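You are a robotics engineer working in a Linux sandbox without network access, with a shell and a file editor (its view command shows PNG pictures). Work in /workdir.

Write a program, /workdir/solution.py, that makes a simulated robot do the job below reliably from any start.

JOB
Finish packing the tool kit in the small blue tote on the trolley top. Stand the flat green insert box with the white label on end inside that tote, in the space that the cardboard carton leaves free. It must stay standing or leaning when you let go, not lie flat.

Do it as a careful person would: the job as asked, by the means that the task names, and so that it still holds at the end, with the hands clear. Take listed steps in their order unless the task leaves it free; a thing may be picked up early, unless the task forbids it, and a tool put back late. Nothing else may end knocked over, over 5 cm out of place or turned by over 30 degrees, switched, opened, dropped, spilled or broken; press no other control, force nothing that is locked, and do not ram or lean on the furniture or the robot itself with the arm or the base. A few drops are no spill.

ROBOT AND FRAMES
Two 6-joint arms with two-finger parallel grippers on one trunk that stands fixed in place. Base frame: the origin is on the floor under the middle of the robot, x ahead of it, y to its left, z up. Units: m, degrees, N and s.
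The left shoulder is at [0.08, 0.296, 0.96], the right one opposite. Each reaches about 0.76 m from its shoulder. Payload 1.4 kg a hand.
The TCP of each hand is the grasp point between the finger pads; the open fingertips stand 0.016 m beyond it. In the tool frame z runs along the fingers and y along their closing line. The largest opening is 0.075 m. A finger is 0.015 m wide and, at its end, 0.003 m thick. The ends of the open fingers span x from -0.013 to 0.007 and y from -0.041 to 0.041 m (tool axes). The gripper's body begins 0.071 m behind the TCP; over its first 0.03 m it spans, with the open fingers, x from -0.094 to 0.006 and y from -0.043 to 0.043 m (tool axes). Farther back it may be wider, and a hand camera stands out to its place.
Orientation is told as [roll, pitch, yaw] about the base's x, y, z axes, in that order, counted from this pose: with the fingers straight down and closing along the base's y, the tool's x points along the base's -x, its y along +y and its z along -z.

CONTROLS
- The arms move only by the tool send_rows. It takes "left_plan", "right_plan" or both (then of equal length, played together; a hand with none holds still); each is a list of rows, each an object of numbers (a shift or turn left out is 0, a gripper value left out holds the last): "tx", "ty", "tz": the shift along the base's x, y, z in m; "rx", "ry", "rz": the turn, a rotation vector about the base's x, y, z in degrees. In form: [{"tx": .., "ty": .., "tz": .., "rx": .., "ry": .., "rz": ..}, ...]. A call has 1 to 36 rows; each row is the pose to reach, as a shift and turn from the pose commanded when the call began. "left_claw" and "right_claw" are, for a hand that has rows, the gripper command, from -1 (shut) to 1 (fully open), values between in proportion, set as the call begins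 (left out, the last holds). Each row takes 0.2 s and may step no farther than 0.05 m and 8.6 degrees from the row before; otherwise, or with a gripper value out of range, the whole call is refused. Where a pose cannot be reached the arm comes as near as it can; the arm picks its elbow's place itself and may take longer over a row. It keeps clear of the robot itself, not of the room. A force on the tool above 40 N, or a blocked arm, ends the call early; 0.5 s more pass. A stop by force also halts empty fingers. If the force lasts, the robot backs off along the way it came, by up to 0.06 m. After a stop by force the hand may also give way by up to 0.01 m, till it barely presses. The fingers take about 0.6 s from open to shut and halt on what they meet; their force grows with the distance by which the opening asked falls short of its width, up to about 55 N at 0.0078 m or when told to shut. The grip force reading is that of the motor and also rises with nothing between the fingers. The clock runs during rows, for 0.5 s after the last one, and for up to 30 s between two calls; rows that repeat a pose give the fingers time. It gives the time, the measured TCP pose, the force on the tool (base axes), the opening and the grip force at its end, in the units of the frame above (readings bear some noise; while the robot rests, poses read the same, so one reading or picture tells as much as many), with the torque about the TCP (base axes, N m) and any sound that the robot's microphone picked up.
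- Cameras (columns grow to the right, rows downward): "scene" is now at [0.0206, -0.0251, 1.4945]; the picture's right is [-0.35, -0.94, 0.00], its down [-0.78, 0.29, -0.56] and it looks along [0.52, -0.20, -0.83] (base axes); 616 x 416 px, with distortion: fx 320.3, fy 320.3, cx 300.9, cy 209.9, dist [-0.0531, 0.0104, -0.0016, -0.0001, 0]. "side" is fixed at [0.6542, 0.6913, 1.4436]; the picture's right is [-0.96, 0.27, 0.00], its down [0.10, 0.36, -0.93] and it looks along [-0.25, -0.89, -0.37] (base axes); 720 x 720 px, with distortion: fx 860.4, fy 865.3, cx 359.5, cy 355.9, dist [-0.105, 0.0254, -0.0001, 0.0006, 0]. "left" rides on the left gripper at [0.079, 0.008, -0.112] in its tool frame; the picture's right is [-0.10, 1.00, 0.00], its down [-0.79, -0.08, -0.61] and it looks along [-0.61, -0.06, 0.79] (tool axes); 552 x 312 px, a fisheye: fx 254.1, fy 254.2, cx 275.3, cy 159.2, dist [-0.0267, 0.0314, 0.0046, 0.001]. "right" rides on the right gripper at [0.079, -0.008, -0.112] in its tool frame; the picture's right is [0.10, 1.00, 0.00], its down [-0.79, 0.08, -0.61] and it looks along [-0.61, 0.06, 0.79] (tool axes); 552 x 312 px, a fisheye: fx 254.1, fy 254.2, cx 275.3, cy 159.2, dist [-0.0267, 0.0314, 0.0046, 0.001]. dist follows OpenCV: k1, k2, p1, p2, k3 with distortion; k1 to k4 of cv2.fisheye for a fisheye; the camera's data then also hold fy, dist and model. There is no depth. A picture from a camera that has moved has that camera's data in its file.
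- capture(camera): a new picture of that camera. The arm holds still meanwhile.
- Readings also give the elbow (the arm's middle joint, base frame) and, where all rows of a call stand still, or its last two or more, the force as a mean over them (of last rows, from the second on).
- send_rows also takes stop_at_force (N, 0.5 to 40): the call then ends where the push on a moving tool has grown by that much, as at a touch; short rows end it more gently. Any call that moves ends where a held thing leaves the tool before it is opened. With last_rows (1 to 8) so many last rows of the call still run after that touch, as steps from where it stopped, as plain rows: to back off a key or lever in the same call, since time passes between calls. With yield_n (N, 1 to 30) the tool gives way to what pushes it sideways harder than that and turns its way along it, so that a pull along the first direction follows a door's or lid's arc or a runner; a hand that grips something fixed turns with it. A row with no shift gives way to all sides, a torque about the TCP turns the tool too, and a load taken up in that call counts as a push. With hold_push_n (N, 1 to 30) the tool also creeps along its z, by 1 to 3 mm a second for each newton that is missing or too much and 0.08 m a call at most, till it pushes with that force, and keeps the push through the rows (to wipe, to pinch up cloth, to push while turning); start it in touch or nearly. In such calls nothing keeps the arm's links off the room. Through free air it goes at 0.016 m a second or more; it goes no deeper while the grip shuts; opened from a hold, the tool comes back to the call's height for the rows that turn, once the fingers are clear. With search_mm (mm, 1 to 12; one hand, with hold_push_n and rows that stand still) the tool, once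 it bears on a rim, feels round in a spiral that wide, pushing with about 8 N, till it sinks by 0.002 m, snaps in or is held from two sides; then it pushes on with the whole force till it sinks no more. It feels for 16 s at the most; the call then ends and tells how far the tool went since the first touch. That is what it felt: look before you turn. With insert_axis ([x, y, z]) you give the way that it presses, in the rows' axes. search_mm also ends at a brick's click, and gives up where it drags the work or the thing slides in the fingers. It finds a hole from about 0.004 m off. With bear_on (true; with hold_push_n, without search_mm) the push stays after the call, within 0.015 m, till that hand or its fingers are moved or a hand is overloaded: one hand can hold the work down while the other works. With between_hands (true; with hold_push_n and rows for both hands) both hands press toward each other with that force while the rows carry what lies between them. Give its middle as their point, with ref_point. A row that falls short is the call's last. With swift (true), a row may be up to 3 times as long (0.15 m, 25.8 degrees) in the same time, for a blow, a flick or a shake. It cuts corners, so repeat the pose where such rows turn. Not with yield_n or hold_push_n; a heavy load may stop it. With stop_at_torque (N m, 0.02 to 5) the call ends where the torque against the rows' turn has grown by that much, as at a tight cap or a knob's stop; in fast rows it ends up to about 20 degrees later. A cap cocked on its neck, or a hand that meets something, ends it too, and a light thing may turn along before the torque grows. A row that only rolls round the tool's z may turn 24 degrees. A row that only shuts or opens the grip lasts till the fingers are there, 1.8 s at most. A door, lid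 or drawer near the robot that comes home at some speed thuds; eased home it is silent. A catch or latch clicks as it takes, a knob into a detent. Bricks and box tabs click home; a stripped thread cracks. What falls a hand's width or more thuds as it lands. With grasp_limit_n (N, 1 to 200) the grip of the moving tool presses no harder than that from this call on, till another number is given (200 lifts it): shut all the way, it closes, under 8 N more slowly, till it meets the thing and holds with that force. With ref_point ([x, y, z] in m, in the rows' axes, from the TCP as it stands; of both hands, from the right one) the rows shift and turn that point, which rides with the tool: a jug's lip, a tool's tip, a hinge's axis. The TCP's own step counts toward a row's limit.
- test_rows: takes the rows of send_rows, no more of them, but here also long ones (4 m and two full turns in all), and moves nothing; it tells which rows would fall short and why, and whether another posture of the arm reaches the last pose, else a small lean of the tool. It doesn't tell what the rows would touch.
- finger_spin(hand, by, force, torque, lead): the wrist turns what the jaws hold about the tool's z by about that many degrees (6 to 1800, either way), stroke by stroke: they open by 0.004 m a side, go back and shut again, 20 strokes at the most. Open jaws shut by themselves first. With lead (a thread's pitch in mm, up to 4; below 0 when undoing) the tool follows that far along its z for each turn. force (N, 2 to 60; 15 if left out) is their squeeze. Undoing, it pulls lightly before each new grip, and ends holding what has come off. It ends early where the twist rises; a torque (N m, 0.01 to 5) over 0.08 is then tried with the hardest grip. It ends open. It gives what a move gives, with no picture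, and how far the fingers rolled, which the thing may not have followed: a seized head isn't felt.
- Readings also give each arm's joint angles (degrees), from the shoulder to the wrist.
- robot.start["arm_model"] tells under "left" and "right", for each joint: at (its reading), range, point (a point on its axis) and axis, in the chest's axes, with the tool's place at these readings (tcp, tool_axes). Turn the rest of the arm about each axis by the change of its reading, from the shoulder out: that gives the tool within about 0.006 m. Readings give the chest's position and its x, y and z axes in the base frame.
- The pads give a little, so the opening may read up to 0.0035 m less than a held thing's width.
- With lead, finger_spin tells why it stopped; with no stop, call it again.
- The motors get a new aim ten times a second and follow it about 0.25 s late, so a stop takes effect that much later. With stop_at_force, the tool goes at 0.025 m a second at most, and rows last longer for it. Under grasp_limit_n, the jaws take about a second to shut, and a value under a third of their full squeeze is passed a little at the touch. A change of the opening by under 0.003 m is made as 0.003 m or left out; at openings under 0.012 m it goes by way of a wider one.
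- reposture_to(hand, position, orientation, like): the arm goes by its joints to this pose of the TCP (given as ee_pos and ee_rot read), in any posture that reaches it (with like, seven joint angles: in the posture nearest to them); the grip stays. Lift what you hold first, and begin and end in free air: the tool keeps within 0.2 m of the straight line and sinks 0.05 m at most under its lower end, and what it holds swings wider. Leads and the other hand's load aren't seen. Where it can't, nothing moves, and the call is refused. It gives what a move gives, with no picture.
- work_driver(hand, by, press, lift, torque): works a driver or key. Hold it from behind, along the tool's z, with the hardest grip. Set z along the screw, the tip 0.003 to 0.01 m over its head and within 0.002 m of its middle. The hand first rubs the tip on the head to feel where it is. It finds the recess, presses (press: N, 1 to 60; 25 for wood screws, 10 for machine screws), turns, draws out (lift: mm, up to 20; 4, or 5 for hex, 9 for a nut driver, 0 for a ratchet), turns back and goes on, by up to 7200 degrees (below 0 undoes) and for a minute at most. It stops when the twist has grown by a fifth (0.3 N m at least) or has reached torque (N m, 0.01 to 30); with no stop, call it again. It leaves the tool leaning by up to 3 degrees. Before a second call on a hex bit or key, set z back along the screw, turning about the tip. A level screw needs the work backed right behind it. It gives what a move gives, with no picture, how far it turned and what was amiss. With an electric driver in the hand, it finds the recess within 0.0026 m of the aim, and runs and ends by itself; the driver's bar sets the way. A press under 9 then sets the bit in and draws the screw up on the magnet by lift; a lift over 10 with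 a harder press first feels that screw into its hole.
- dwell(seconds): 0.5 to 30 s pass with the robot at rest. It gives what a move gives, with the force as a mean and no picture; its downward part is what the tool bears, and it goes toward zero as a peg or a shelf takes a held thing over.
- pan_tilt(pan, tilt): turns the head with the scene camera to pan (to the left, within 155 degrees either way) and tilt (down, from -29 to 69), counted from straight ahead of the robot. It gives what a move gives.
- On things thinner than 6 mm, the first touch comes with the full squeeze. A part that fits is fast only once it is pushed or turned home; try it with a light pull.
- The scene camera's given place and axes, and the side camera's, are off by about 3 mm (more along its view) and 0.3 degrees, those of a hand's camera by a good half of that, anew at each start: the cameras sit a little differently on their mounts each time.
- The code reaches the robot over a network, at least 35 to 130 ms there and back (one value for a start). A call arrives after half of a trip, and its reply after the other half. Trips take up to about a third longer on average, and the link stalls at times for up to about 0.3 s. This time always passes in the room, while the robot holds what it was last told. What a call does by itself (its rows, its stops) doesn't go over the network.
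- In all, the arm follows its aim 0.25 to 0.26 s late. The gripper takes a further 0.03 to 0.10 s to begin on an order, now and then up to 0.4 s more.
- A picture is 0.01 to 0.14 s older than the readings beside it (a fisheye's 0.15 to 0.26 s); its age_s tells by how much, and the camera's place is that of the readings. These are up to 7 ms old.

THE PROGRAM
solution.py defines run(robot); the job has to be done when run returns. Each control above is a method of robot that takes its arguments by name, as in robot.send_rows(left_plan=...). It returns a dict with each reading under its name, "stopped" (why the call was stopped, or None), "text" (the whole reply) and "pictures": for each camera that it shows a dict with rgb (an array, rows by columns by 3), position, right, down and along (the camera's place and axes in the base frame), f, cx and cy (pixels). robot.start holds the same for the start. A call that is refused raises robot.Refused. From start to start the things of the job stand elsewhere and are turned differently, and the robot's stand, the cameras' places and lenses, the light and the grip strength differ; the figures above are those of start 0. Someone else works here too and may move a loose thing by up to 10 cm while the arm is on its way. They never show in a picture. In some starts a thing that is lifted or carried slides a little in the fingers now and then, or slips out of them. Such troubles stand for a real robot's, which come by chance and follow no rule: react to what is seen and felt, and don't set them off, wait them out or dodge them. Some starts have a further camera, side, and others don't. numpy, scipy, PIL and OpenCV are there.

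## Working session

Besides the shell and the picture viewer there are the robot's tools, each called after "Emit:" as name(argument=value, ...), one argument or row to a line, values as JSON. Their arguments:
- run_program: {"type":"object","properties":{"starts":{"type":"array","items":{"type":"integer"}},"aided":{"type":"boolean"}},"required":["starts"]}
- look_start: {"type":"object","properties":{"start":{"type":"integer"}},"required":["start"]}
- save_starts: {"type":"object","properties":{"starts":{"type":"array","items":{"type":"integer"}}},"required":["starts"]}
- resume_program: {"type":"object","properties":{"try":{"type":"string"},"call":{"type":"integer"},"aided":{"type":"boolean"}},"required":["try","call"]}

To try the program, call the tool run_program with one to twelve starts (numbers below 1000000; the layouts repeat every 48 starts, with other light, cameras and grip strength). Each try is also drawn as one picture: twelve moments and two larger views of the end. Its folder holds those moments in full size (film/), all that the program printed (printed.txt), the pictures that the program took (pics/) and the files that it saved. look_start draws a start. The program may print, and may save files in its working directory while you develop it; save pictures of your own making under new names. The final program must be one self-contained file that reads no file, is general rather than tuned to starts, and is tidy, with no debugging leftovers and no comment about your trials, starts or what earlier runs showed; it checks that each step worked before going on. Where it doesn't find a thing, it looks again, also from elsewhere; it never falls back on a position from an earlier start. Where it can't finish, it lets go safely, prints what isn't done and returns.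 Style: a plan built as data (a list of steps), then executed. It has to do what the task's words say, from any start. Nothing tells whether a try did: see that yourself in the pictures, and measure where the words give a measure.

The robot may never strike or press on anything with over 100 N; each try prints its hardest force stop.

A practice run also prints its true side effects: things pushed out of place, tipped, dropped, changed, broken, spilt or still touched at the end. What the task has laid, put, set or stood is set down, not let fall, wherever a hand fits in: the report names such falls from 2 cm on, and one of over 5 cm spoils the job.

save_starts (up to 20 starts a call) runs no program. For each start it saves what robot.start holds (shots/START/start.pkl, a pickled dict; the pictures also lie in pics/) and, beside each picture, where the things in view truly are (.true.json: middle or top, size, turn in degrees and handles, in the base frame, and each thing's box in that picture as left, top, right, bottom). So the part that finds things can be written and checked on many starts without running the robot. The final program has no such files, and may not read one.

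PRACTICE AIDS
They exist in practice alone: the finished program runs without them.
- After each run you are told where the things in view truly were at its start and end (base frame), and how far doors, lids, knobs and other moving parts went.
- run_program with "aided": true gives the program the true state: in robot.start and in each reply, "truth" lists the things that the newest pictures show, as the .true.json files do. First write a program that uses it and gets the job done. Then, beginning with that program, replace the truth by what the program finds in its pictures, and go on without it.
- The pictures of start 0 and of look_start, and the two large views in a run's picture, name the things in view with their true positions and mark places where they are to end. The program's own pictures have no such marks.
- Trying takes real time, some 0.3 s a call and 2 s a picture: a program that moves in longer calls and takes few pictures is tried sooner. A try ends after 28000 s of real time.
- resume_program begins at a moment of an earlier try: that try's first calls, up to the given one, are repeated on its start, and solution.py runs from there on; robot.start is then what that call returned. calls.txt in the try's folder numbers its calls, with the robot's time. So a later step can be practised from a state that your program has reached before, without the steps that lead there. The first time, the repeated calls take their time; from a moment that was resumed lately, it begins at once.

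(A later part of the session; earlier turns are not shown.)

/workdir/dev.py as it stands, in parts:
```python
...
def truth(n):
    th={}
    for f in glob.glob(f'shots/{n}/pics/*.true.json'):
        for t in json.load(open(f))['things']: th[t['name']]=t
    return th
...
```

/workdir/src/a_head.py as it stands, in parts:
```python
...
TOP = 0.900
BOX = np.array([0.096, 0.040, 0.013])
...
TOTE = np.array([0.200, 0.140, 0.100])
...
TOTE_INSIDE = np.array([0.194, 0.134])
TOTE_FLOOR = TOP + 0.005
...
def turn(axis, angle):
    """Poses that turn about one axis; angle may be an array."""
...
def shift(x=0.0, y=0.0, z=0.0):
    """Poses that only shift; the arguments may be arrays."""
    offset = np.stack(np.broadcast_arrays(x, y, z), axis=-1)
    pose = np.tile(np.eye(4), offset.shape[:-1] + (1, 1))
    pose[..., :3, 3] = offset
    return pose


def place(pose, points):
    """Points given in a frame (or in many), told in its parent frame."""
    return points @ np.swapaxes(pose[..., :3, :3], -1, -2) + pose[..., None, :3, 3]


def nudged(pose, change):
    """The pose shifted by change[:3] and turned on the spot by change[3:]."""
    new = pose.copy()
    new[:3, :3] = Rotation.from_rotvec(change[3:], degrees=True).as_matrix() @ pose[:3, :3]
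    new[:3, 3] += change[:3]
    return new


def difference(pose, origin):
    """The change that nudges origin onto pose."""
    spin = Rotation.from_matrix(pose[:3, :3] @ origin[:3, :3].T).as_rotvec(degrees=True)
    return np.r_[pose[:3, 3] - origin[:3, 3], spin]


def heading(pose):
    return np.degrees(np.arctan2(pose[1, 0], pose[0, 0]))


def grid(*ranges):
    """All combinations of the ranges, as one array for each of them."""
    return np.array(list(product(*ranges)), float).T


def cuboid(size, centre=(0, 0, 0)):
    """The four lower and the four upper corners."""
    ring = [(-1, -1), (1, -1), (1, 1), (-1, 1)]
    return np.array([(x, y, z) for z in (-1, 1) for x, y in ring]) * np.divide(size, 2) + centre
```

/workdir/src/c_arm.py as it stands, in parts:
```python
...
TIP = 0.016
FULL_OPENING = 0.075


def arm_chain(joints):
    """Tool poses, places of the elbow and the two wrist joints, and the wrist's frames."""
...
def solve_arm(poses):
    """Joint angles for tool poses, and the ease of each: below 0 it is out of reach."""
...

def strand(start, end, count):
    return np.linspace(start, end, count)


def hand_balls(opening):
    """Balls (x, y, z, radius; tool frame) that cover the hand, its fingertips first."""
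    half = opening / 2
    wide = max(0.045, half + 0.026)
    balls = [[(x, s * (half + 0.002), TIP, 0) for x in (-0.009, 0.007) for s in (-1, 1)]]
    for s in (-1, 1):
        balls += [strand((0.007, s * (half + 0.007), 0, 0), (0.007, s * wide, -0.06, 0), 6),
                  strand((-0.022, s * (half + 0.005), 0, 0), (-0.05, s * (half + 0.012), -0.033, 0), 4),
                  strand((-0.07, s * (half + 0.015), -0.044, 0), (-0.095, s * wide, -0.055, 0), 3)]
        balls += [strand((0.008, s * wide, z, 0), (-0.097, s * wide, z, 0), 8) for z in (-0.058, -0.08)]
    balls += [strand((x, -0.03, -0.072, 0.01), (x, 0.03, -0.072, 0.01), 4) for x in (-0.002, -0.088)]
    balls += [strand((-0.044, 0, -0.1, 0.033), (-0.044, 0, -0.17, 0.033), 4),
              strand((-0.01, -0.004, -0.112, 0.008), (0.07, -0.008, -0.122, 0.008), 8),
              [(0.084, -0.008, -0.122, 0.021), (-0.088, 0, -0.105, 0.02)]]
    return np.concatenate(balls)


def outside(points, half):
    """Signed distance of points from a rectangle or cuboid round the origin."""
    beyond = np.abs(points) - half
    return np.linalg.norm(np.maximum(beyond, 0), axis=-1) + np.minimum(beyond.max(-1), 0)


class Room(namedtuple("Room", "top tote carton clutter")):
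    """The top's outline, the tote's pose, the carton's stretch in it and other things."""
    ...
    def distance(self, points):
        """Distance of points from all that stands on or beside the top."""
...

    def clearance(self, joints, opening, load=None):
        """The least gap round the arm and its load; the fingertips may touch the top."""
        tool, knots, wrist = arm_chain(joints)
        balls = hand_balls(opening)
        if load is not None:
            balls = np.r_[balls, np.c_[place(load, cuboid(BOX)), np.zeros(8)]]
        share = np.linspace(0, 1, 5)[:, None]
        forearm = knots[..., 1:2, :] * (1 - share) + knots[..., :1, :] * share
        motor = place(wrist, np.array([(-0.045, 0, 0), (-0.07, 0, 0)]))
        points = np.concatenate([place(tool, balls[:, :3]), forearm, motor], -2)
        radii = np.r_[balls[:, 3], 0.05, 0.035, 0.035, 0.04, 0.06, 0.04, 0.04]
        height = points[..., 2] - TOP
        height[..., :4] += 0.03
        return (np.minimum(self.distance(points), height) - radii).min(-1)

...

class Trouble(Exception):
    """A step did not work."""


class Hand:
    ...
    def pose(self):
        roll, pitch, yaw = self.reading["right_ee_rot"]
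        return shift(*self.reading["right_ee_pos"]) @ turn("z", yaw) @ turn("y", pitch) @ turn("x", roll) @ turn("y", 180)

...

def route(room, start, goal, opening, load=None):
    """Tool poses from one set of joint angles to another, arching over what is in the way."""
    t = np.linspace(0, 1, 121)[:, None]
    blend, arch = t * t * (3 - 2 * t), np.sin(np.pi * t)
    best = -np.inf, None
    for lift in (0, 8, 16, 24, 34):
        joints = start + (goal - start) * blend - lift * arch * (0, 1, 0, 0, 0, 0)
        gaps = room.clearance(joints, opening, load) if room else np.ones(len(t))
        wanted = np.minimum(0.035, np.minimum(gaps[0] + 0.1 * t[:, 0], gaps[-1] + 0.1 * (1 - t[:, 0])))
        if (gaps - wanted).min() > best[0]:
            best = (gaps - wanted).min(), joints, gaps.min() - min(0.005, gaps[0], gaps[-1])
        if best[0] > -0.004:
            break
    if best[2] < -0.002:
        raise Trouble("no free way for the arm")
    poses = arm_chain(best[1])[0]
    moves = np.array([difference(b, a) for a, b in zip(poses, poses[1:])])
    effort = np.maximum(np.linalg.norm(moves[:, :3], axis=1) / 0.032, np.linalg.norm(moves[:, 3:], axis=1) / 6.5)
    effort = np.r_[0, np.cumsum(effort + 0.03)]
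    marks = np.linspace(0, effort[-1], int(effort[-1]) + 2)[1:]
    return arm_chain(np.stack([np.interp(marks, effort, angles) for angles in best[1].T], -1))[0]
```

View /workdir/pics/m1.png

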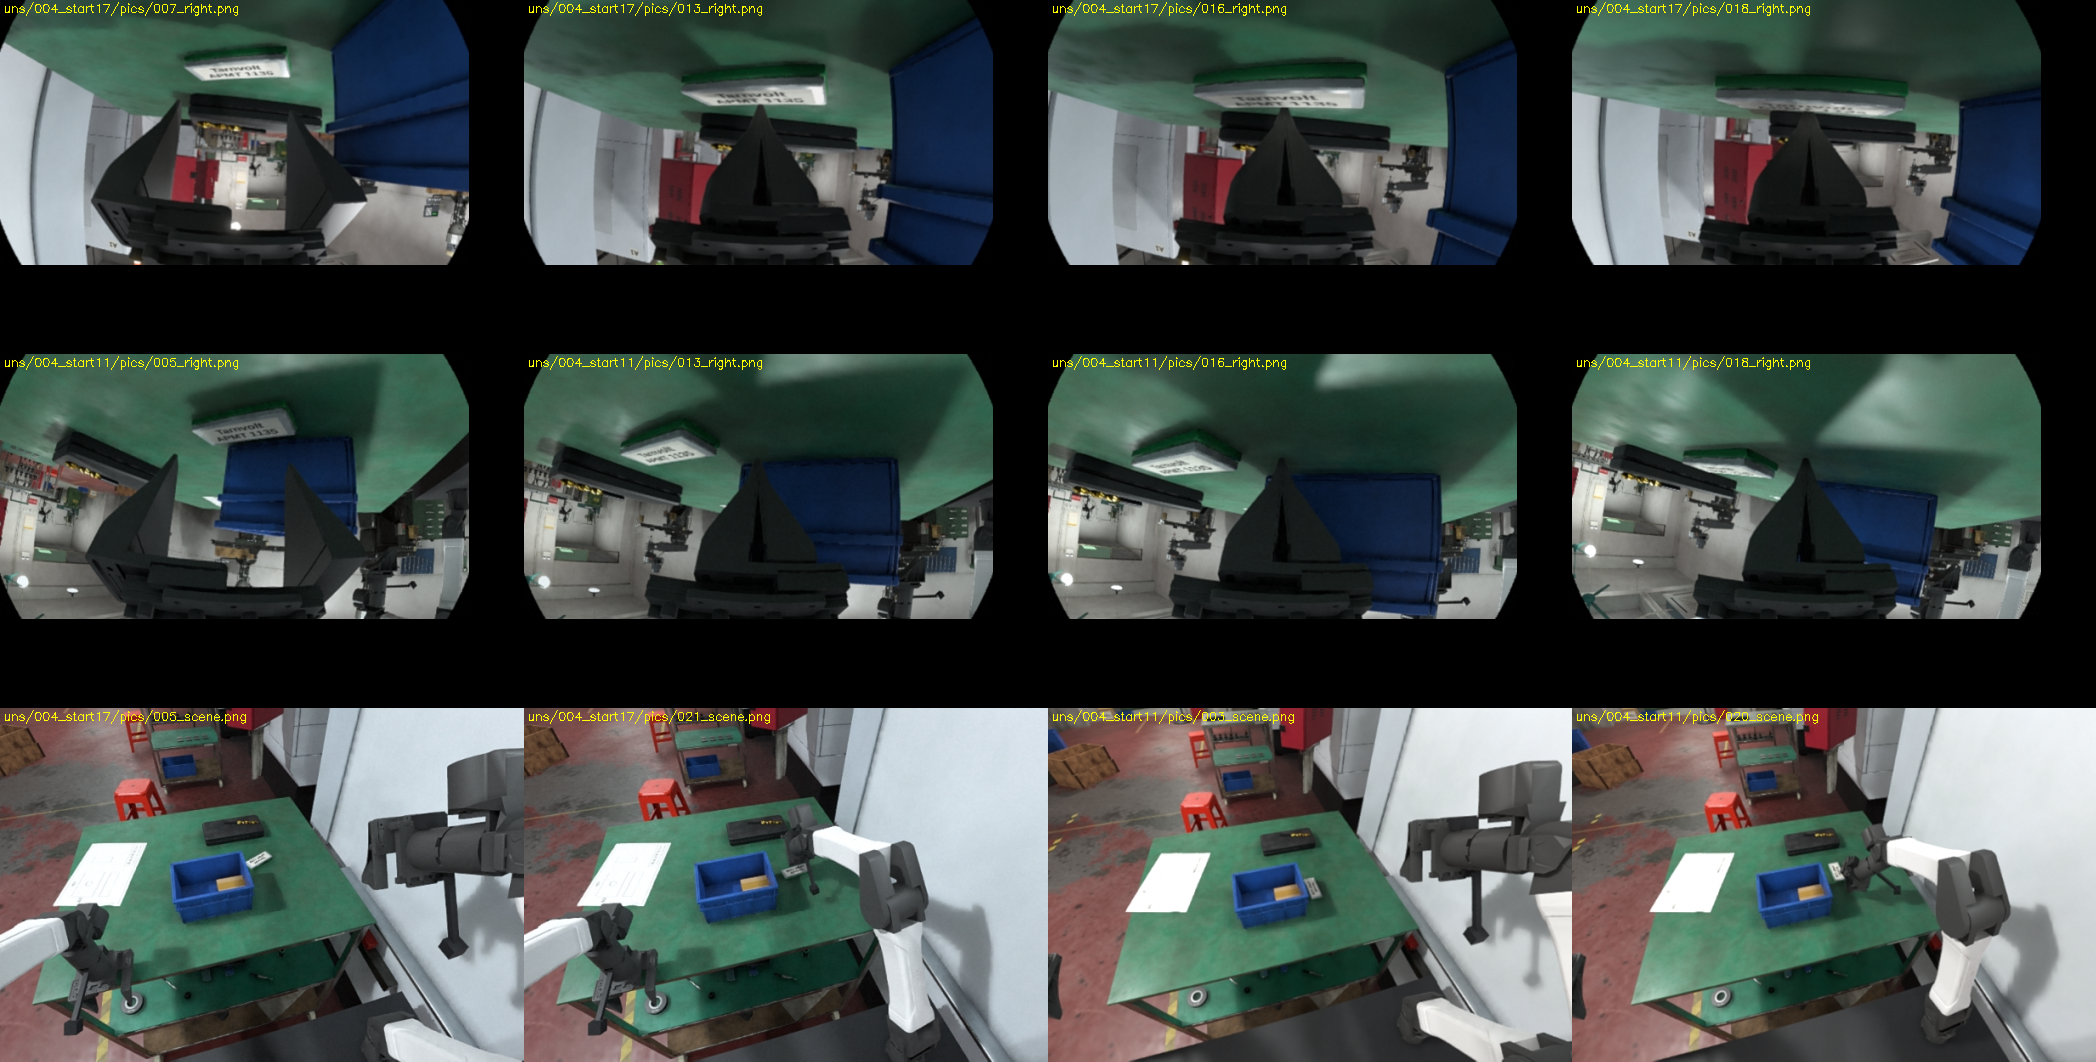

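```bash
cd /workdir; python3 - <<'E'
s=open('src/c_arm.py').read()
old=s[s.index('    def clearance(self'):s.index('class Trouble')]
new='''    def box_gap(self, poses):
        """For poses of the box, its distance from the other things."""
        return self.distance(place(poses, BOX_POINTS)).min(-1)

    def clearance(self, joints, opening, grip=None):
        """The least gap round the arm and the box in its grip; fingertips may touch the top."""
        tool, knots, wrist = arm_chain(joints)
        balls = hand_balls(opening)
        if grip is not None:
            balls = np.r_[balls, np.c_[place(np.linalg.inv(grip), BOX_POINTS), np.zeros(len(BOX_POINTS))]]
        share = np.linspace(0, 1, 5)[:, None]
        forearm = knots[..., 1:2, :] * (1 - share) + knots[..., :1, :] * share
        motor = place(wrist, np.array([(-0.045, 0, 0), (-0.07, 0, 0)]))
        points = np.concatenate([place(tool, balls[:, :3]), forearm, motor], -2)
        radii = np.r_[balls[:, 3], 0.05, 0.035, 0.035, 0.04, 0.06, 0.04, 0.04]
        height = points[..., 2] - TOP
        height[..., :10] += 0.03
        return (np.minimum(self.distance(points), height) - radii).min(-1)

    def leeway(self, poses, opening):
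        """For tool poses, the lesser of the clearance and the (scaled) ease of reach."""
        joints, ease = solve_arm(poses)
        ease, within = np.array(0.7 * ease), ease > 0
        ease[within] = np.minimum(ease[within], self.clearance(joints[within], opening))
        return ease


'''
s=s.replace(old,new)
old=s[s.index('def hand_balls'):s.index('def outside')]
new='''def hand_balls(opening):
    """Balls (x, y, z, radius; tool frame) that cover the hand, the ten at its tips first."""
    half = opening / 2
    wide = max(0.045, half + 0.026)
    tip = [(-0.009, 0.002, TIP), (0.007, 0.002, TIP), (0.007, 0.005, 0.006), (-0.016, 0.004, 0.007), (-0.022, 0.005, 0)]
    balls = [[(x, s * (half + y), z, 0) for x, y, z in tip for s in (-1, 1)]]
    for s in (-1, 1):
        balls += [np.linspace((0.007, s * (half + 0.009), -0.008, 0), (0.007, s * wide, -0.06, 0), 5),
                  np.linspace((-0.031, s * (half + 0.007), -0.011, 0), (-0.05, s * (half + 0.012), -0.033, 0), 3),
                  np.linspace((-0.07, s * (half + 0.015), -0.044, 0), (-0.095, s * wide, -0.055, 0), 3)]
        balls += [np.linspace((0.008, s * wide, z, 0), (-0.097, s * wide, z, 0), 8) for z in (-0.058, -0.08)]
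    balls += [np.linspace((x, -0.03, -0.072, 0.01), (x, 0.03, -0.072, 0.01), 4) for x in (-0.002, -0.088)]
    balls += [np.linspace((-0.044, 0, -0.1, 0.033), (-0.044, 0, -0.17, 0.033), 4),
              np.linspace((-0.01, -0.004, -0.112, 0.008), (0.07, -0.008, -0.122, 0.008), 8),
              [(0.084, -0.008, -0.122, 0.021), (-0.088, 0, -0.105, 0.02)]]
    return np.concatenate(balls)


'''
s=s.replace(old,new)
s=s.replace('''def strand(start, end, count):
    return np.linspace(start, end, count)


''','')
s=s.replace("FULL_OPENING = 0.075\n","FULL_OPENING = 0.075\nBOX_POINTS = grid(np.linspace(-0.5, 0.5, 9), (-0.5, 0.5), (-0.5, 0.5)).T * BOX\n")
s=s.replace("def route(room, start, goal, opening, load=None)","def route(room, start, goal, opening, grip=None)").replace("room.clearance(joints, opening, load)","room.clearance(joints, opening, grip)")
open('src/c_arm.py','w').write(s)
E
cat > src/d_plan.py <<'E'
# ------------------------------------------------------- choosing the moves

GRIP_OPENING = 0.062
RELEASE_OPENING = 0.054
END_GRIP = 0.031
LOOK_FROM = 0.05
FOOT_TO_WALL = 0.026

Move = namedtuple("Move", "kind grip opening goal")
Stand = namedtuple("Stand", "above final")


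def grip_on_box(end=0.0, along=0.0, tilt=0.0, twist=0.0, roll=0.0, opening=GRIP_OPENING, height=0.001):
    """Tool poses in the box's frame, with the lowest fingertip at height over the top.

    end turns the whole about the box's upright, along moves the fingers away
    from the middle and tilt points them toward the hand's camera.
    """
    attitude = turn("z", twist) @ turn("x", roll) @ turn("y", 180 + np.asarray(tilt)) @ shift(z=-TIP)
    lowest = place(attitude, hand_balls(opening)[:4, :3])[..., 2].min(-1)
    return turn("z", end) @ shift(along, 0, height - BOX[2] / 2 - lowest) @ attitude


def backed_off(pose, distance):
    """The tool drawn back from the top, between straight up and along its fingers."""
    way = np.array([0, 0, 1.0]) - pose[..., :3, 2]
    way *= distance / np.linalg.norm(way, axis=-1, keepdims=True)
    return shift(*np.moveaxis(way, -1, 0)) @ pose


def approach_leeway(room, poses, opening):
    return np.minimum(room.leeway(poses, opening), room.leeway(backed_off(poses, LOOK_FROM), opening))


def between(start, goal, count):
    """Poses on the straight way from start to goal, both included."""
    change = difference(goal, start)
    return np.array([nudged(start, change * share) for share in np.linspace(0, 1, count)])


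def leaning_box(room, side, along, lean):
    """Poses of the box with its back to a wall of the tote and its top leaning that way."""
    depth = np.where(side % 180 == 0, *TOTE_INSIDE) / 2
    foot = room.tote @ turn("z", side) @ shift(depth - FOOT_TO_WALL, along, TOTE_FLOOR - TOP)
    return foot @ turn("y", lean - 90) @ shift(BOX[0] / 2, 0, BOX[2] / 2)


def choose_stand(room, grip):
    """Where a box in this grip is best stood, with the pose above it to start from, or None."""
    side, along, lean = grid((0, 90, 180, 270), np.arange(-0.05, 0.051, 0.005), (6, 8, 10, 12))
    boxes = leaning_box(room, side, along, lean)
    length = place(np.linalg.inv(room.tote), boxes[:, :3, 3])[:, 0]
    beside = np.maximum(room.carton[0] - length, length - room.carton[1]) - BOX[1] / 2
    leeway = np.minimum(room.leeway(boxes @ grip, RELEASE_OPENING), beside)
    merit = np.minimum(leeway, 0.022) + 0.05 * beside - 0.001 * np.abs(lean - 10)
    for k in [k for k in np.argsort(-merit) if leeway[k] > 0.006][:4]:
        wall = room.tote @ turn("z", side[k])
        wall[:3, 3] = (boxes[k] @ grip)[:3, 3]
        back, raised, swung = grid((0.015, 0.03, 0.045), (0, 7, 14), (0, -10, 10))
        starts = (wall @ shift(-back, 0, TOTE[2] + 0.015) @ turn("z", swung) @ turn("y", -raised)
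                  @ np.linalg.inv(wall) @ boxes[k] @ grip)
        ways = np.array([between(start, boxes[k] @ grip, 12) for start in starts])
        gaps = np.minimum(room.leeway(ways, BOX[1]), room.box_gap(ways @ np.linalg.inv(grip)) + 0.012).min(1)
        best = np.argmax(np.minimum(gaps, 0.016) - 0.02 * back - 1e-4 * (raised + np.abs(swung)))
        if gaps[best] > 0.005:
            return Stand(starts[best], boxes[k] @ grip), min(gaps[best], leeway[k])
    return None, 0


def upright_grips(room):
    """Grips near either end from which the box can be stood in the tote, and their costs."""
    tilts = np.array([10, 14, 18, 22, 26])
    leeway = np.array([choose_stand(room, grip_on_box(0, END_GRIP, tilt))[1] for tilt in tilts])
    if leeway.max() <= 0:
        raise Trouble("no wall of the tote can be reached")
    end, tilt = grid((0, 180), tilts[leeway >= min(0.014, 0.85 * leeway.max())])
    return grip_on_box(end, END_GRIP, tilt), 2e-4 * np.abs(tilt - 20)


def carrying_grips():
    """Grips for setting the box down elsewhere, the surest first."""
    end, along, tilt, twist, roll = grid((0, 180), (0, -0.018, -0.033, 0.018, 0.033), np.arange(-40, 21, 10),
                                         (0, -10, 10, -20, 20), (0, -6, 6))
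    cost = 150 * np.abs(along) + 0.1 * np.abs(tilt + 10) + 0.4 * np.abs(twist) + 1.2 * np.abs(roll)
    return grip_on_box(end, along, tilt, twist, roll)[np.argsort(cost)]


def lies_free(room, poses, gap):
    on_top = np.array([min(room.on_top(corner) for corner in corners) for corners in place(poses, cuboid(BOX)[:4])])
    return (on_top > 0.025) & (room.box_gap(poses) > gap)


def choose_carry(room, box, final_grips):
    """A grip and a place to set the box down where the final grip is easy, or None."""
    x, y, yaw = grid(np.arange(0.32, 0.58, 0.025), np.arange(-0.42, 0.0, 0.025), np.arange(0, 180, 15))
    goals = shift(x, y, TOP + BOX[2] / 2) @ turn("z", yaw)
    goals = goals[lies_free(room, goals, 0.035)]
    leeway = np.max([approach_leeway(room, goals @ grip, GRIP_OPENING) for grip in final_grips], axis=0)
    goals, leeway = goals[leeway > 0.022], leeway[leeway > 0.022]
    goals, leeway = np.r_[goals, goals @ turn("z", 180)], np.r_[leeway, leeway]
    cost = (-np.minimum(leeway, 0.032) + 0.03 * np.linalg.norm(goals[:, :3, 3] - box[:3, 3], axis=1)
            - 0.003 * goals[:, :3, 0] @ box[:3, 0])
    grips = carrying_grips()
    here = approach_leeway(room, box @ grips, GRIP_OPENING)
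    for wanted in (0.018, 0.009):
        for grip in grips[here > wanted][:40]:
            fits = approach_leeway(room, goals @ grip, GRIP_OPENING) > 0.015
            if fits.any():
                return Move("carry", grip, GRIP_OPENING, goals[fits][np.argmin(cost[fits])])
    return None


def choose_rake(room, box):
    """Fingertips behind one side of the box and how far to draw it, or None."""
    best = -np.inf, None
    for side in (0, 90, 180, 270):
        depth, opening = (BOX[0], 0.026) if side % 180 == 0 else (BOX[1], 0.045)
        tilt, twist, roll = grid(np.arange(-45, -4, 5), (0, -15, 15, -30, 30), (0, -8, 8))
        behind = depth / 2 + 0.02 + opening / 2 * np.abs(np.sin(np.radians(twist)))
        grips = grip_on_box(side, behind, tilt, twist, roll, opening, 0.003)
        here = approach_leeway(room, box @ grips, opening)
        for stroke in (0.04, 0.07, 0.10, 0.13):
            pull = box @ turn("z", side) @ shift(-stroke) @ turn("z", -side) @ np.linalg.inv(box)
            if not lies_free(room, between(box, pull @ box, 4)[1:], 0.012).all():
                break
            here = np.minimum(here, room.leeway(pull @ box @ grips, opening))
            merit = np.minimum(here, 0.018) - 2e-4 * np.abs(twist) - 3e-4 * np.abs(roll) - 5e-5 * np.abs(tilt + 25)
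            k = np.argmax(np.where(here > 0.004, merit, -np.inf))
            after = approach_leeway(room, pull @ box @ carrying_grips()[:300], GRIP_OPENING).max()
            score = merit[k] + min(after, 0.028) - 0.02 * stroke
            if here[k] > 0.004 and score > best[0]:
                best = score, Move("rake", grips[k], opening, pull @ box)
    return best[1]


def choose_move(room, box):
    """Stand the box in the tote if it lies right for that, else bring it to lie better."""
    grips, cost = upright_grips(room)
    leeway = approach_leeway(room, box @ grips, GRIP_OPENING)
    if leeway.max() > 0.014:
        merit = np.where(leeway > 0.014, np.minimum(leeway, 0.025) - cost, -np.inf)
        return Move("stand", grips[np.argmax(merit)], GRIP_OPENING, None)
    move = choose_carry(room, box, grips) or choose_rake(room, box)
    if move is None:
        raise Trouble("the box lies out of reach")
    return move


E
cat > t3.py <<'E'
exec(''.join(open('src/'+f).read() for f in ('a_head.py','b_vision.py','c_arm.py','d_plan.py')))
import dev,time,sys
np.set_printoptions(precision=3,suppress=True,linewidth=200)
def mkroom(tx,ty,dx=0,dy=0):
    top=np.float32([[tx-.205,ty-.422],[tx+.5,ty-.422],[tx+.5,ty+.5],[tx-.205,ty+.5]])
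    return Room(top,shift(tx+dx,ty+dy,TOP)@turn('z',90),(-0.095,-0.015),[(shift(tx+.3,ty-.119,TOP),(0.06,0.115,0.05))])
def desc(m):
    g=m.grip; return f'{m.kind} at {g[:3,3]} z-axis {g[:3,2]} y {g[:3,1]}'+('' if m.goal is None else f' -> {m.goal[:2,3]} {heading(m.goal):.0f}')
if __name__=='__main__':
  for tx,ty in [(.5,-.031),(.5,-.081),(.55,-.031),(.55,-.081),(.6,-.031),(.6,-.081),(.63,-.031),(.66,-.031),(.6,.03)]:
    room=mkroom(tx,ty); out=[]
    for tilt in (6,10,14,18,22,26,30):
        g=grip_on_box(0,END_GRIP,tilt); st,lw=choose_stand(room,g)
        out.append('%d:%.3f'%(tilt,lw))
        if tilt==18 and st: ex=(st.final[:3,3],solve_arm(st.final)[0].round(),difference(st.above,st.final))
    print(tx,ty,out,*ex)
  for n in range(20):
    T=dev.truth(n); room=mkroom(*T['small parts tote']['centre'][:2]); b=T['carbide insert box']
    box=shift(*b['centre'][:2],TOP+BOX[2]/2)@turn('z',b['yaw']); print(n,b['centre'][:2],b['yaw'])
    for k in range(4):
        t0=time.time(); m=choose_move(room,box); print('    ',desc(m),solve_arm(box@m.grip)[0].round(),'%.1fs'%(time.time()-t0))
        if m.kind=='stand': break
        box=m.goal
E
python3 t3.py
```

```text
0.5 -0.031 ['6:0.000', '10:0.000', '14:0.006', '18:0.009', '22:0.012', '26:0.016', '30:0.018'] [0.537 0.009 0.991] [ 41.  31.  80.  14. 126.  22.] [-0.015  0.     0.115  0.     0.     0.   ]
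0.5 -0.081 ['6:0.000', '10:0.000', '14:0.006', '18:0.009', '22:0.012', '26:0.018', '30:0.018'] [ 0.537 -0.041  0.991] [ 36.  24.  92.   8. 122.  19.] [-0.015  0.     0.115  0.     0.     0.   ]
0.55 -0.031 ['6:0.000', '10:0.000', '14:0.006', '18:0.009', '22:0.012', '26:0.016', '30:0.018'] [0.587 0.009 0.991] [ 38.  41.  65.  18. 123.  20.] [-0.045  0.     0.115  0.     0.     0.   ]
0.55 -0.081 ['6:0.000', '10:0.000', '14:0.006', '18:0.009', '22:0.012', '26:0.018', '30:0.018'] [ 0.587 -0.041  0.991] [ 33.  33.  78.  11. 119.  17.] [-0.015  0.     0.115  0.     0.     0.   ]
0.6 -0.031 ['6:0.000', '10:0.000', '14:0.006', '18:0.009', '22:0.014', '26:0.011', '30:0.000'] [0.637 0.009 0.991] [ 34.  54.  42.  27. 120.  18.] [-0.045  0.     0.115 -0.    -7.     0.   ]
0.6 -0.081 ['6:0.000', '10:0.000', '14:0.006', '18:0.009', '22:0.012', '26:0.018', '30:0.016'] [ 0.637 -0.041  0.991] [ 30.  44.  60.  17. 116.  15.] [-0.045  0.     0.115  0.     0.     0.   ]
0.63 -0.031 ['6:0.000', '10:0.000', '14:0.006', '18:0.009', '22:0.007', '26:0.000', '30:0.000'] [ 0.664 -0.016  0.991] [ 31.  55.  41.  23. 118.  15.] [-0.045  0.     0.115 -0.    -7.     0.   ]
0.66 -0.031 ['6:0.000', '10:0.000', '14:0.006', '18:0.000', '22:0.000', '26:0.000', '30:0.000'] [ 0.664 -0.016  0.991] [ 31.  55.  41.  23. 118.  15.] [-0.045  0.     0.115 -0.    -7.     0.   ]
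0.6 0.03 ['6:0.000', '10:0.000', '14:0.006', '18:0.009', '22:0.000', '26:0.000', '30:0.000'] [0.631 0.045 0.99 ] [ 38.  57.  39.  23. 124.  18.] [-0.045  0.     0.115 -0.    -7.    -0.   ]
0 [0.477, -0.297] 14.0
     rake at [0.061 0.    0.014] z-axis [ 0.423  0.    -0.906] y [0. 1. 0.] -> [ 0.438 -0.307] 14 [  1.  33.  76.  46.  85. -12.] 0.4s
     rake at [-0.    -0.033  0.014] z-axis [-0.    -0.423 -0.906] y [ 1. -0.  0.] -> [ 0.429 -0.268] 14 [ -1.  22.  91.  60. 114.  73.] 0.3s
     rake at [-0.002  0.035  0.017] z-axis [ 0.131  0.342 -0.931] y [-0.99   0.    -0.139] -> [ 0.438 -0.307] 14 [  7.  15. 100.  60.  69. -97.] 0.3s
     rake at [-0.    -0.033  0.014] z-axis [-0.    -0.423 -0.906] y [ 1. -0.  0.] -> [ 0.429 -0.268] 14 [ -1.  22.  91.  60. 114.  73.] 0.3s
1 [0.607, -0.263] 176.0
     rake at [-0.057  0.     0.013] z-axis [-0.707  0.    -0.707] y [-0. -1.  0.] -> [ 0.567 -0.26 ] 176 [ 4. 48. 60. 28. 96.  6.] 0.3s
     rake at [-0.059  0.     0.014] z-axis [-0.574  0.    -0.819] y [-0. -1.  0.] -> [ 0.527 -0.257] 176 [ 4. 47. 56. 42. 95.  7.] 0.3s
     rake at [ 0.002 -0.029  0.016] z-axis [-0.098 -0.707 -0.7  ] y [ 0.99  -0.    -0.139] -> [ 0.524 -0.297] 176 [ -2.  37.  74.  59.  45. -87.] 0.4s
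     rake at [-0.06   0.     0.014] z-axis [-0.5    0.    -0.866] y [-0. -1.  0.] -> [ 0.485 -0.295] 176 [ 0. 40. 66. 44. 92.  4.] 0.4s
2 [0.585, -0.386] 178.0
     rake at [-0.058  0.     0.013] z-axis [-0.643  0.    -0.766] y [-0. -1.  0.] -> [ 0.545 -0.385] 178 [-10.  48.  56.  36.  85.  -6.] 0.3s
     rake at [-0.059  0.     0.014] z-axis [-0.574  0.    -0.819] y [-0. -1.  0.] -> [ 0.475 -0.382] 178 [-10.  42.  64.  39.  85.  -6.] 0.3s
     rake at [0.002 0.03  0.017] z-axis [-0.107  0.643 -0.759] y [-0.99   0.     0.139] -> [ 0.476 -0.342] 178 [ -6.  25.  89.  54. 129.  86.] 0.3s
     rake at [0.002 0.033 0.017] z-axis [-0.126  0.423 -0.897] y [-0.99   0.     0.139] -> [ 0.478 -0.302] 178 [ -6.  25.  87.  58. 114.  85.] 0.3s
3 [0.488, -0.259] 130.0
     rake at [-0.    -0.033  0.014] z-axis [-0.    -0.423 -0.906] y [ 1. -0.  0.] -> [ 0.457 -0.285] 130 [  6.  31.  79.  49.  76. -32.] 0.4s
     rake at [-0.061  0.     0.014] z-axis [-0.423  0.    -0.906] y [-0. -1.  0.] -> [ 0.432 -0.254] 130 [ -1.  28.  83.  52. 109.  46.] 0.4s
     stand at [0.038 0.    0.013] z-axis [-0.438  0.    -0.899] y [0. 1. 0.] [  30.   13.  113.   50.  116. -101.] 0.1s
4 [0.48, -0.365] 34.0
     rake at [0.061 0.    0.014] z-axis [ 0.423  0.    -0.906] y [0. 1. 0.] -> [ 0.447 -0.387] 34 [ -6.  35.  73.  53.  74. -37.] 0.4s
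     rake at [-0.    -0.033  0.014] z-axis [-0.    -0.423 -0.906] y [ 1. -0.  0.] -> [ 0.424 -0.354] 34 [-13.  24.  90.  48. 107.  40.] 0.4s
     rake at [0.061 0.    0.014] z-axis [ 0.423  0.    -0.906] y [0. 1. 0.] -> [ 0.391 -0.377] 34 [ -5.  22.  92.  46.  74. -37.] 0.4s
     rake at [-0.001  0.05   0.013] z-axis [ 0.044  0.075 -0.996] y [-0.866  0.5    0.   ] -> [ 0.414 -0.41 ] 34 [ -1.   8. 109.  63.  85. -95.] 0.3s
5 [0.626, -0.259] -104.0
     rake at [0.    0.029 0.013] z-axis [ 0.     0.707 -0.707] y [-1.  0.  0.] -> [ 0.558 -0.242] -104 [  6.  46.  62.  28. 104.  15.] 0.2s
     rake at [0.    0.032 0.014] z-axis [ 0.     0.5   -0.866] y [-1.  0.  0.] -> [ 0.519 -0.232] -104 [  7.  44.  60.  48. 100.  19.] 0.4s
     stand at [0.038 0.    0.013] z-axis [-0.438  0.    -0.899] y [0. 1. 0.] [-11.  37.  77.  64.  64.  94.] 0.1s
6 [0.593, -0.221] 143.0
     rake at [-0.    -0.029  0.013] z-axis [-0.    -0.707 -0.707] y [ 1. -0.  0.] -> [ 0.551 -0.277] 143 [  4.  45.  62.  39.  58. -39.] 0.2s
     rake at [-0.059  0.     0.014] z-axis [-0.574  0.    -0.819] y [-0. -1.  0.] -> [ 0.519 -0.253] 143 [  3.  44.  60.  47. 112.  34.] 0.4s
     rake at [-0.    -0.032  0.014] z-axis [-0.    -0.5   -0.866] y [ 1. -0.  0.] -> [ 0.495 -0.285] 143 [  5.  36.  72.  51.  68. -44.] 0.4s
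     rake at [-0.061  0.     0.014] z-axis [-0.423  0.    -0.906] y [-0. -1.  0.] -> [ 0.463 -0.261] 143 [ -0.  38.  68.  53. 105.  34.] 0.4s
7 [0.482, -0.243] 155.0
     rake at [0.073 0.001 0.013] z-axis [ 0.075 -0.044 -0.996] y [0.5   0.866 0.   ] -> [ 0.518 -0.26 ] 155 [  18.   20.   94.   67.   85. -107.] 0.3s
     rake at [-0.06   0.     0.014] z-axis [-0.5    0.    -0.866] y [-0. -1.  0.] -> [ 0.482 -0.243] 155 [  4.  39.  67.  47. 104.  26.] 0.3s
     rake at [0.073 0.001 0.013] z-axis [ 0.075 -0.044 -0.996] y [0.5   0.866 0.   ] -> [ 0.518 -0.26 ] 155 [  18.   20.   94.   67.   85. -107.] 0.3s
     rake at [-0.06   0.     0.014] z-axis [-0.5    0.    -0.866] y [-0. -1.  0.] -> [ 0.482 -0.243] 155 [  4.  39.  67.  47. 104.  26.] 0.3s
8 [0.666, -0.35] 37.0
     rake at [-0.007 -0.042  0.016] z-axis [ 0.439 -0.563 -0.7  ] y [0.858 0.495 0.139] -> [ 0.606 -0.27 ] 37 [-8. 56. 45. 34. 95. 16.] 0.2s
     rake at [0.057 0.    0.013] z-axis [ 0.707  0.    -0.707] y [0. 1. 0.] -> [ 0.55  -0.312] 37 [  1.  50.  54.  36.  66. -27.] 0.3s
     rake at [0.059 0.    0.014] z-axis [ 0.574  0.    -0.819] y [0. 1. 0.] -> [ 0.518 -0.336] 37 [ -1.  44.  61.  46.  69. -33.] 0.3s
     rake at [-0.    -0.033  0.014] z-axis [-0.    -0.423 -0.906] y [ 1. -0.  0.] -> [ 0.476 -0.28 ] 37 [ -5.  39.  65.  58. 108.  45.] 0.3s
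9 [0.6, -0.366] 48.0
     rake at [-0.    -0.03   0.013] z-axis [-0.    -0.643 -0.766] y [ 1. -0.  0.] -> [ 0.548 -0.319] 48 [ -4.  48.  56.  43. 113.  31.] 0.2s
     rake at [-0.    -0.032  0.014] z-axis [-0.    -0.5   -0.866] y [ 1. -0.  0.] -> [ 0.518 -0.292] 48 [ -1.  42.  62.  52. 109.  37.] 0.3s
     rake at [-0.    -0.033  0.014] z-axis [-0.    -0.423 -0.906] y [ 1. -0.  0.] -> [ 0.466 -0.246] 48 [  1.  38.  67.  56. 107.  40.] 0.4s
     rake at [-0.    -0.033  0.014] z-axis [-0.    -0.423 -0.906] y [ 1. -0.  0.] -> [ 0.437 -0.219] 48 [  7.  27.  85.  51. 109.  47.] 0.3s
10 [0.46, -0.315] -62.0
     stand at [-0.038  0.     0.013] z-axis [ 0.438 -0.    -0.899] y [-0. -1.  0.] [ 20.  19. 104.  52. 116. -99.] 0.1s
11 [0.528, -0.18] -178.0
     rake at [-0.061  0.004  0.015] z-axis [-0.658 -0.278 -0.7  ] y [ 0.256 -0.957  0.139] -> [ 0.398 -0.185] -178 [ 9. 32. 85. 18. 79.  0.] 0.3s
     rake at [ 0.002 -0.029  0.016] z-axis [-0.098 -0.707 -0.7  ] y [ 0.99  -0.    -0.139] -> [ 0.399 -0.225] -178 [ 10.   9. 113.  42.  47. -79.] 0.4s
     rake at [-0.    -0.031  0.014] z-axis [-0.    -0.574 -0.819] y [ 1. -0.  0.] -> [ 0.401 -0.264] -178 [  8.  16. 101.  59.  55. -83.] 0.4s
     rake at [-0.    -0.033  0.014] z-axis [-0.    -0.423 -0.906] y [ 1. -0.  0.] -> [ 0.402 -0.304] -178 [  6.  16.  99.  63.  65. -85.] 0.4s
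12 [0.597, -0.222] -129.0
     rake at [-0.06  -0.003  0.013] z-axis [-0.683  0.183 -0.707] y [-0.259 -0.966  0.   ] -> [ 0.553 -0.276] -129 [  9.  45.  63.  30.  71. -20.] 0.3s
     rake at [0.    0.032 0.014] z-axis [ 0.     0.5   -0.866] y [-1.  0.  0.] -> [ 0.522 -0.251] -129 [  4.  44.  59.  54. 110.  39.] 0.4s
     rake at [0.    0.033 0.014] z-axis [ 0.     0.423 -0.906] y [-1.  0.  0.] -> [ 0.491 -0.226] -129 [  6.  40.  64.  58. 107.  42.] 0.4s
     rake at [0.    0.033 0.014] z-axis [ 0.     0.423 -0.906] y [-1.  0.  0.] -> [ 0.46  -0.201] -129 [  9.  33.  75.  55. 108.  46.] 0.4s
13 [0.499, -0.389] -121.0
     rake at [0.    0.033 0.014] z-axis [ 0.     0.423 -0.906] y [-1.  0.  0.] -> [ 0.465 -0.368] -121 [-12.  34.  74.  48.  98.  18.] 0.4s
     rake at [0.    0.033 0.014] z-axis [ 0.     0.423 -0.906] y [-1.  0.  0.] -> [ 0.43  -0.348] -121 [-10.  26.  87.  44.  99.  19.] 0.4s
     rake at [0.067 0.    0.013] z-axis [ 0.087  0.    -0.996] y [0. 1. 0.] -> [ 0.451 -0.314] -121 [-22.  18.  97.  66.  95.  99.] 0.4s
     rake at [0.    0.033 0.014] z-axis [ 0.     0.423 -0.906] y [-1.  0.  0.] -> [ 0.417 -0.293] -121 [ -2.  22.  93.  43. 102.  27.] 0.4s
14 [0.549, -0.353] 14.0
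     rake at [0.059 0.    0.014] z-axis [ 0.574  0.    -0.819] y [0. 1. 0.] -> [ 0.481 -0.37 ] 14 [ -6.  43.  64.  40.  79. -17.] 0.4s
     rake at [0.061 0.    0.014] z-axis [ 0.423  0.    -0.906] y [0. 1. 0.] -> [ 0.442 -0.38 ] 14 [ -8.  36.  72.  49.  81. -20.] 0.3s
     rake at [-0.    -0.03   0.013] z-axis [-0.    -0.643 -0.766] y [ 1. -0.  0.] -> [ 0.433 -0.341] 14 [ -6.  20.  98.  46. 127.  65.] 0.3s
     rake at [-0.    -0.033  0.014] z-axis [-0.    -0.423 -0.906] y [ 1. -0.  0.] -> [ 0.423 -0.302] 14 [ -7.  21.  93.  57. 113.  67.] 0.3s
15 [0.504, -0.27] -42.0
     rake at [0.061 0.    0.014] z-axis [ 0.423  0.    -0.906] y [0. 1. 0.] -> [ 0.474 -0.243] -42 [  1.  40.  64.  57. 107.  40.] 0.3s
     rake at [-0.07  -0.005  0.016] z-axis [-0.303  0.321 -0.897] y [-0.495 -0.858 -0.139] -> [ 0.504 -0.27 ] -42 [ 10.  17.  97.  61.  64. -98.] 0.3s
     rake at [0.061 0.    0.014] z-axis [ 0.423  0.    -0.906] y [0. 1. 0.] -> [ 0.474 -0.243] -42 [  1.  40.  64.  57. 107.  40.] 0.3s
     rake at [-0.07  -0.005  0.016] z-axis [-0.303  0.321 -0.897] y [-0.495 -0.858 -0.139] -> [ 0.504 -0.27 ] -42 [ 10.  17.  97.  61.  64. -98.] 0.3s
16 [0.473, -0.294] -90.0
     rake at [0.    0.033 0.014] z-axis [ 0.     0.423 -0.906] y [-1.  0.  0.] -> [ 0.433 -0.294] -90 [ 1. 26. 87. 42. 90.  1.] 0.5s
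     rake at [0.    0.033 0.014] z-axis [ 0.     0.423 -0.906] y [-1.  0.  0.] -> [ 0.393 -0.294] -90 [ 1. 17. 99. 39. 90.  1.] 0.5s
     rake at [0.    0.033 0.014] z-axis [ 0.     0.423 -0.906] y [-1.  0.  0.] -> [ 0.353 -0.294] -90 [  1.   9. 110.  37.  90.   1.] 0.5s
     rake at [0.061 0.    0.014] z-axis [ 0.423  0.    -0.906] y [0. 1. 0.] -> [ 0.353 -0.254] -90 [ -5.   6. 112.  60. 115.  85.] 0.5s
17 [0.668, -0.201] 115.0
     rake at [ 0.002 -0.029  0.016] z-axis [-0.098 -0.707 -0.7  ] y [ 0.99  -0.    -0.139] -> [ 0.55  -0.256] 115 [ 10.  61.  34.  39.  85. -16.] 0.2s
     rake at [-0.    -0.032  0.014] z-axis [-0.    -0.5   -0.866] y [ 1. -0.  0.] -> [ 0.514 -0.273] 115 [  5.  41.  65.  46.  80. -18.] 0.3s
     rake at [-0.    -0.033  0.014] z-axis [-0.    -0.423 -0.906] y [ 1. -0.  0.] -> [ 0.478 -0.29 ] 115 [  4.  36.  71.  49.  81. -20.] 0.4s
     rake at [-0.    -0.033  0.014] z-axis [-0.    -0.423 -0.906] y [ 1. -0.  0.] -> [ 0.414 -0.319] 115 [  2.  27.  85.  45.  80. -21.] 0.4s
18 [0.467, -0.277] 131.0
     rake at [-0.    -0.03   0.013] z-axis [-0.    -0.643 -0.766] y [ 1. -0.  0.] -> [ 0.437 -0.303] 131 [ -1.  16. 105.  27.  65. -34.] 0.4s
     rake at [0.073 0.001 0.013] z-axis [ 0.075 -0.044 -0.996] y [0.5   0.866 0.   ] -> [ 0.463 -0.333] 131 [ 14.  14. 101.  64.  85. -87.] 0.3s
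     rake at [-0.061  0.     0.014] z-axis [-0.423  0.    -0.906] y [-0. -1.  0.] -> [ 0.437 -0.303] 131 [ -8.  30.  80.  50. 106.  39.] 0.4s
     rake at [0.073 0.001 0.013] z-axis [ 0.075 -0.044 -0.996] y [0.5   0.866 0.   ] -> [ 0.463 -0.333] 131 [ 14.  14. 101.  64.  85. -87.] 0.3s
19 [0.575, -0.402] 131.0
     rake at [-0.057  0.     0.013] z-axis [-0.707  0.    -0.707] y [-0. -1.  0.] -> [ 0.549 -0.372] 131 [ -9.  45.  64.  34. 117.  31.] 0.3s
     rake at [-0.059  0.     0.014] z-axis [-0.574  0.    -0.819] y [-0. -1.  0.] -> [ 0.523 -0.342] 131 [ -8.  45.  59.  48. 112.  35.] 0.3s
     rake at [-0.    -0.033  0.014] z-axis [-0.    -0.423 -0.906] y [ 1. -0.  0.] -> [ 0.492 -0.368] 131 [ -5.  40.  64.  58.  72. -43.] 0.3s
     rake at [0.005 0.048 0.017] z-axis [-0.284  0.231 -0.931] y [-0.858 -0.495  0.139] -> [ 0.523 -0.342] 131 [-11.  24.  88.  63. 111.  98.] 0.3s
```

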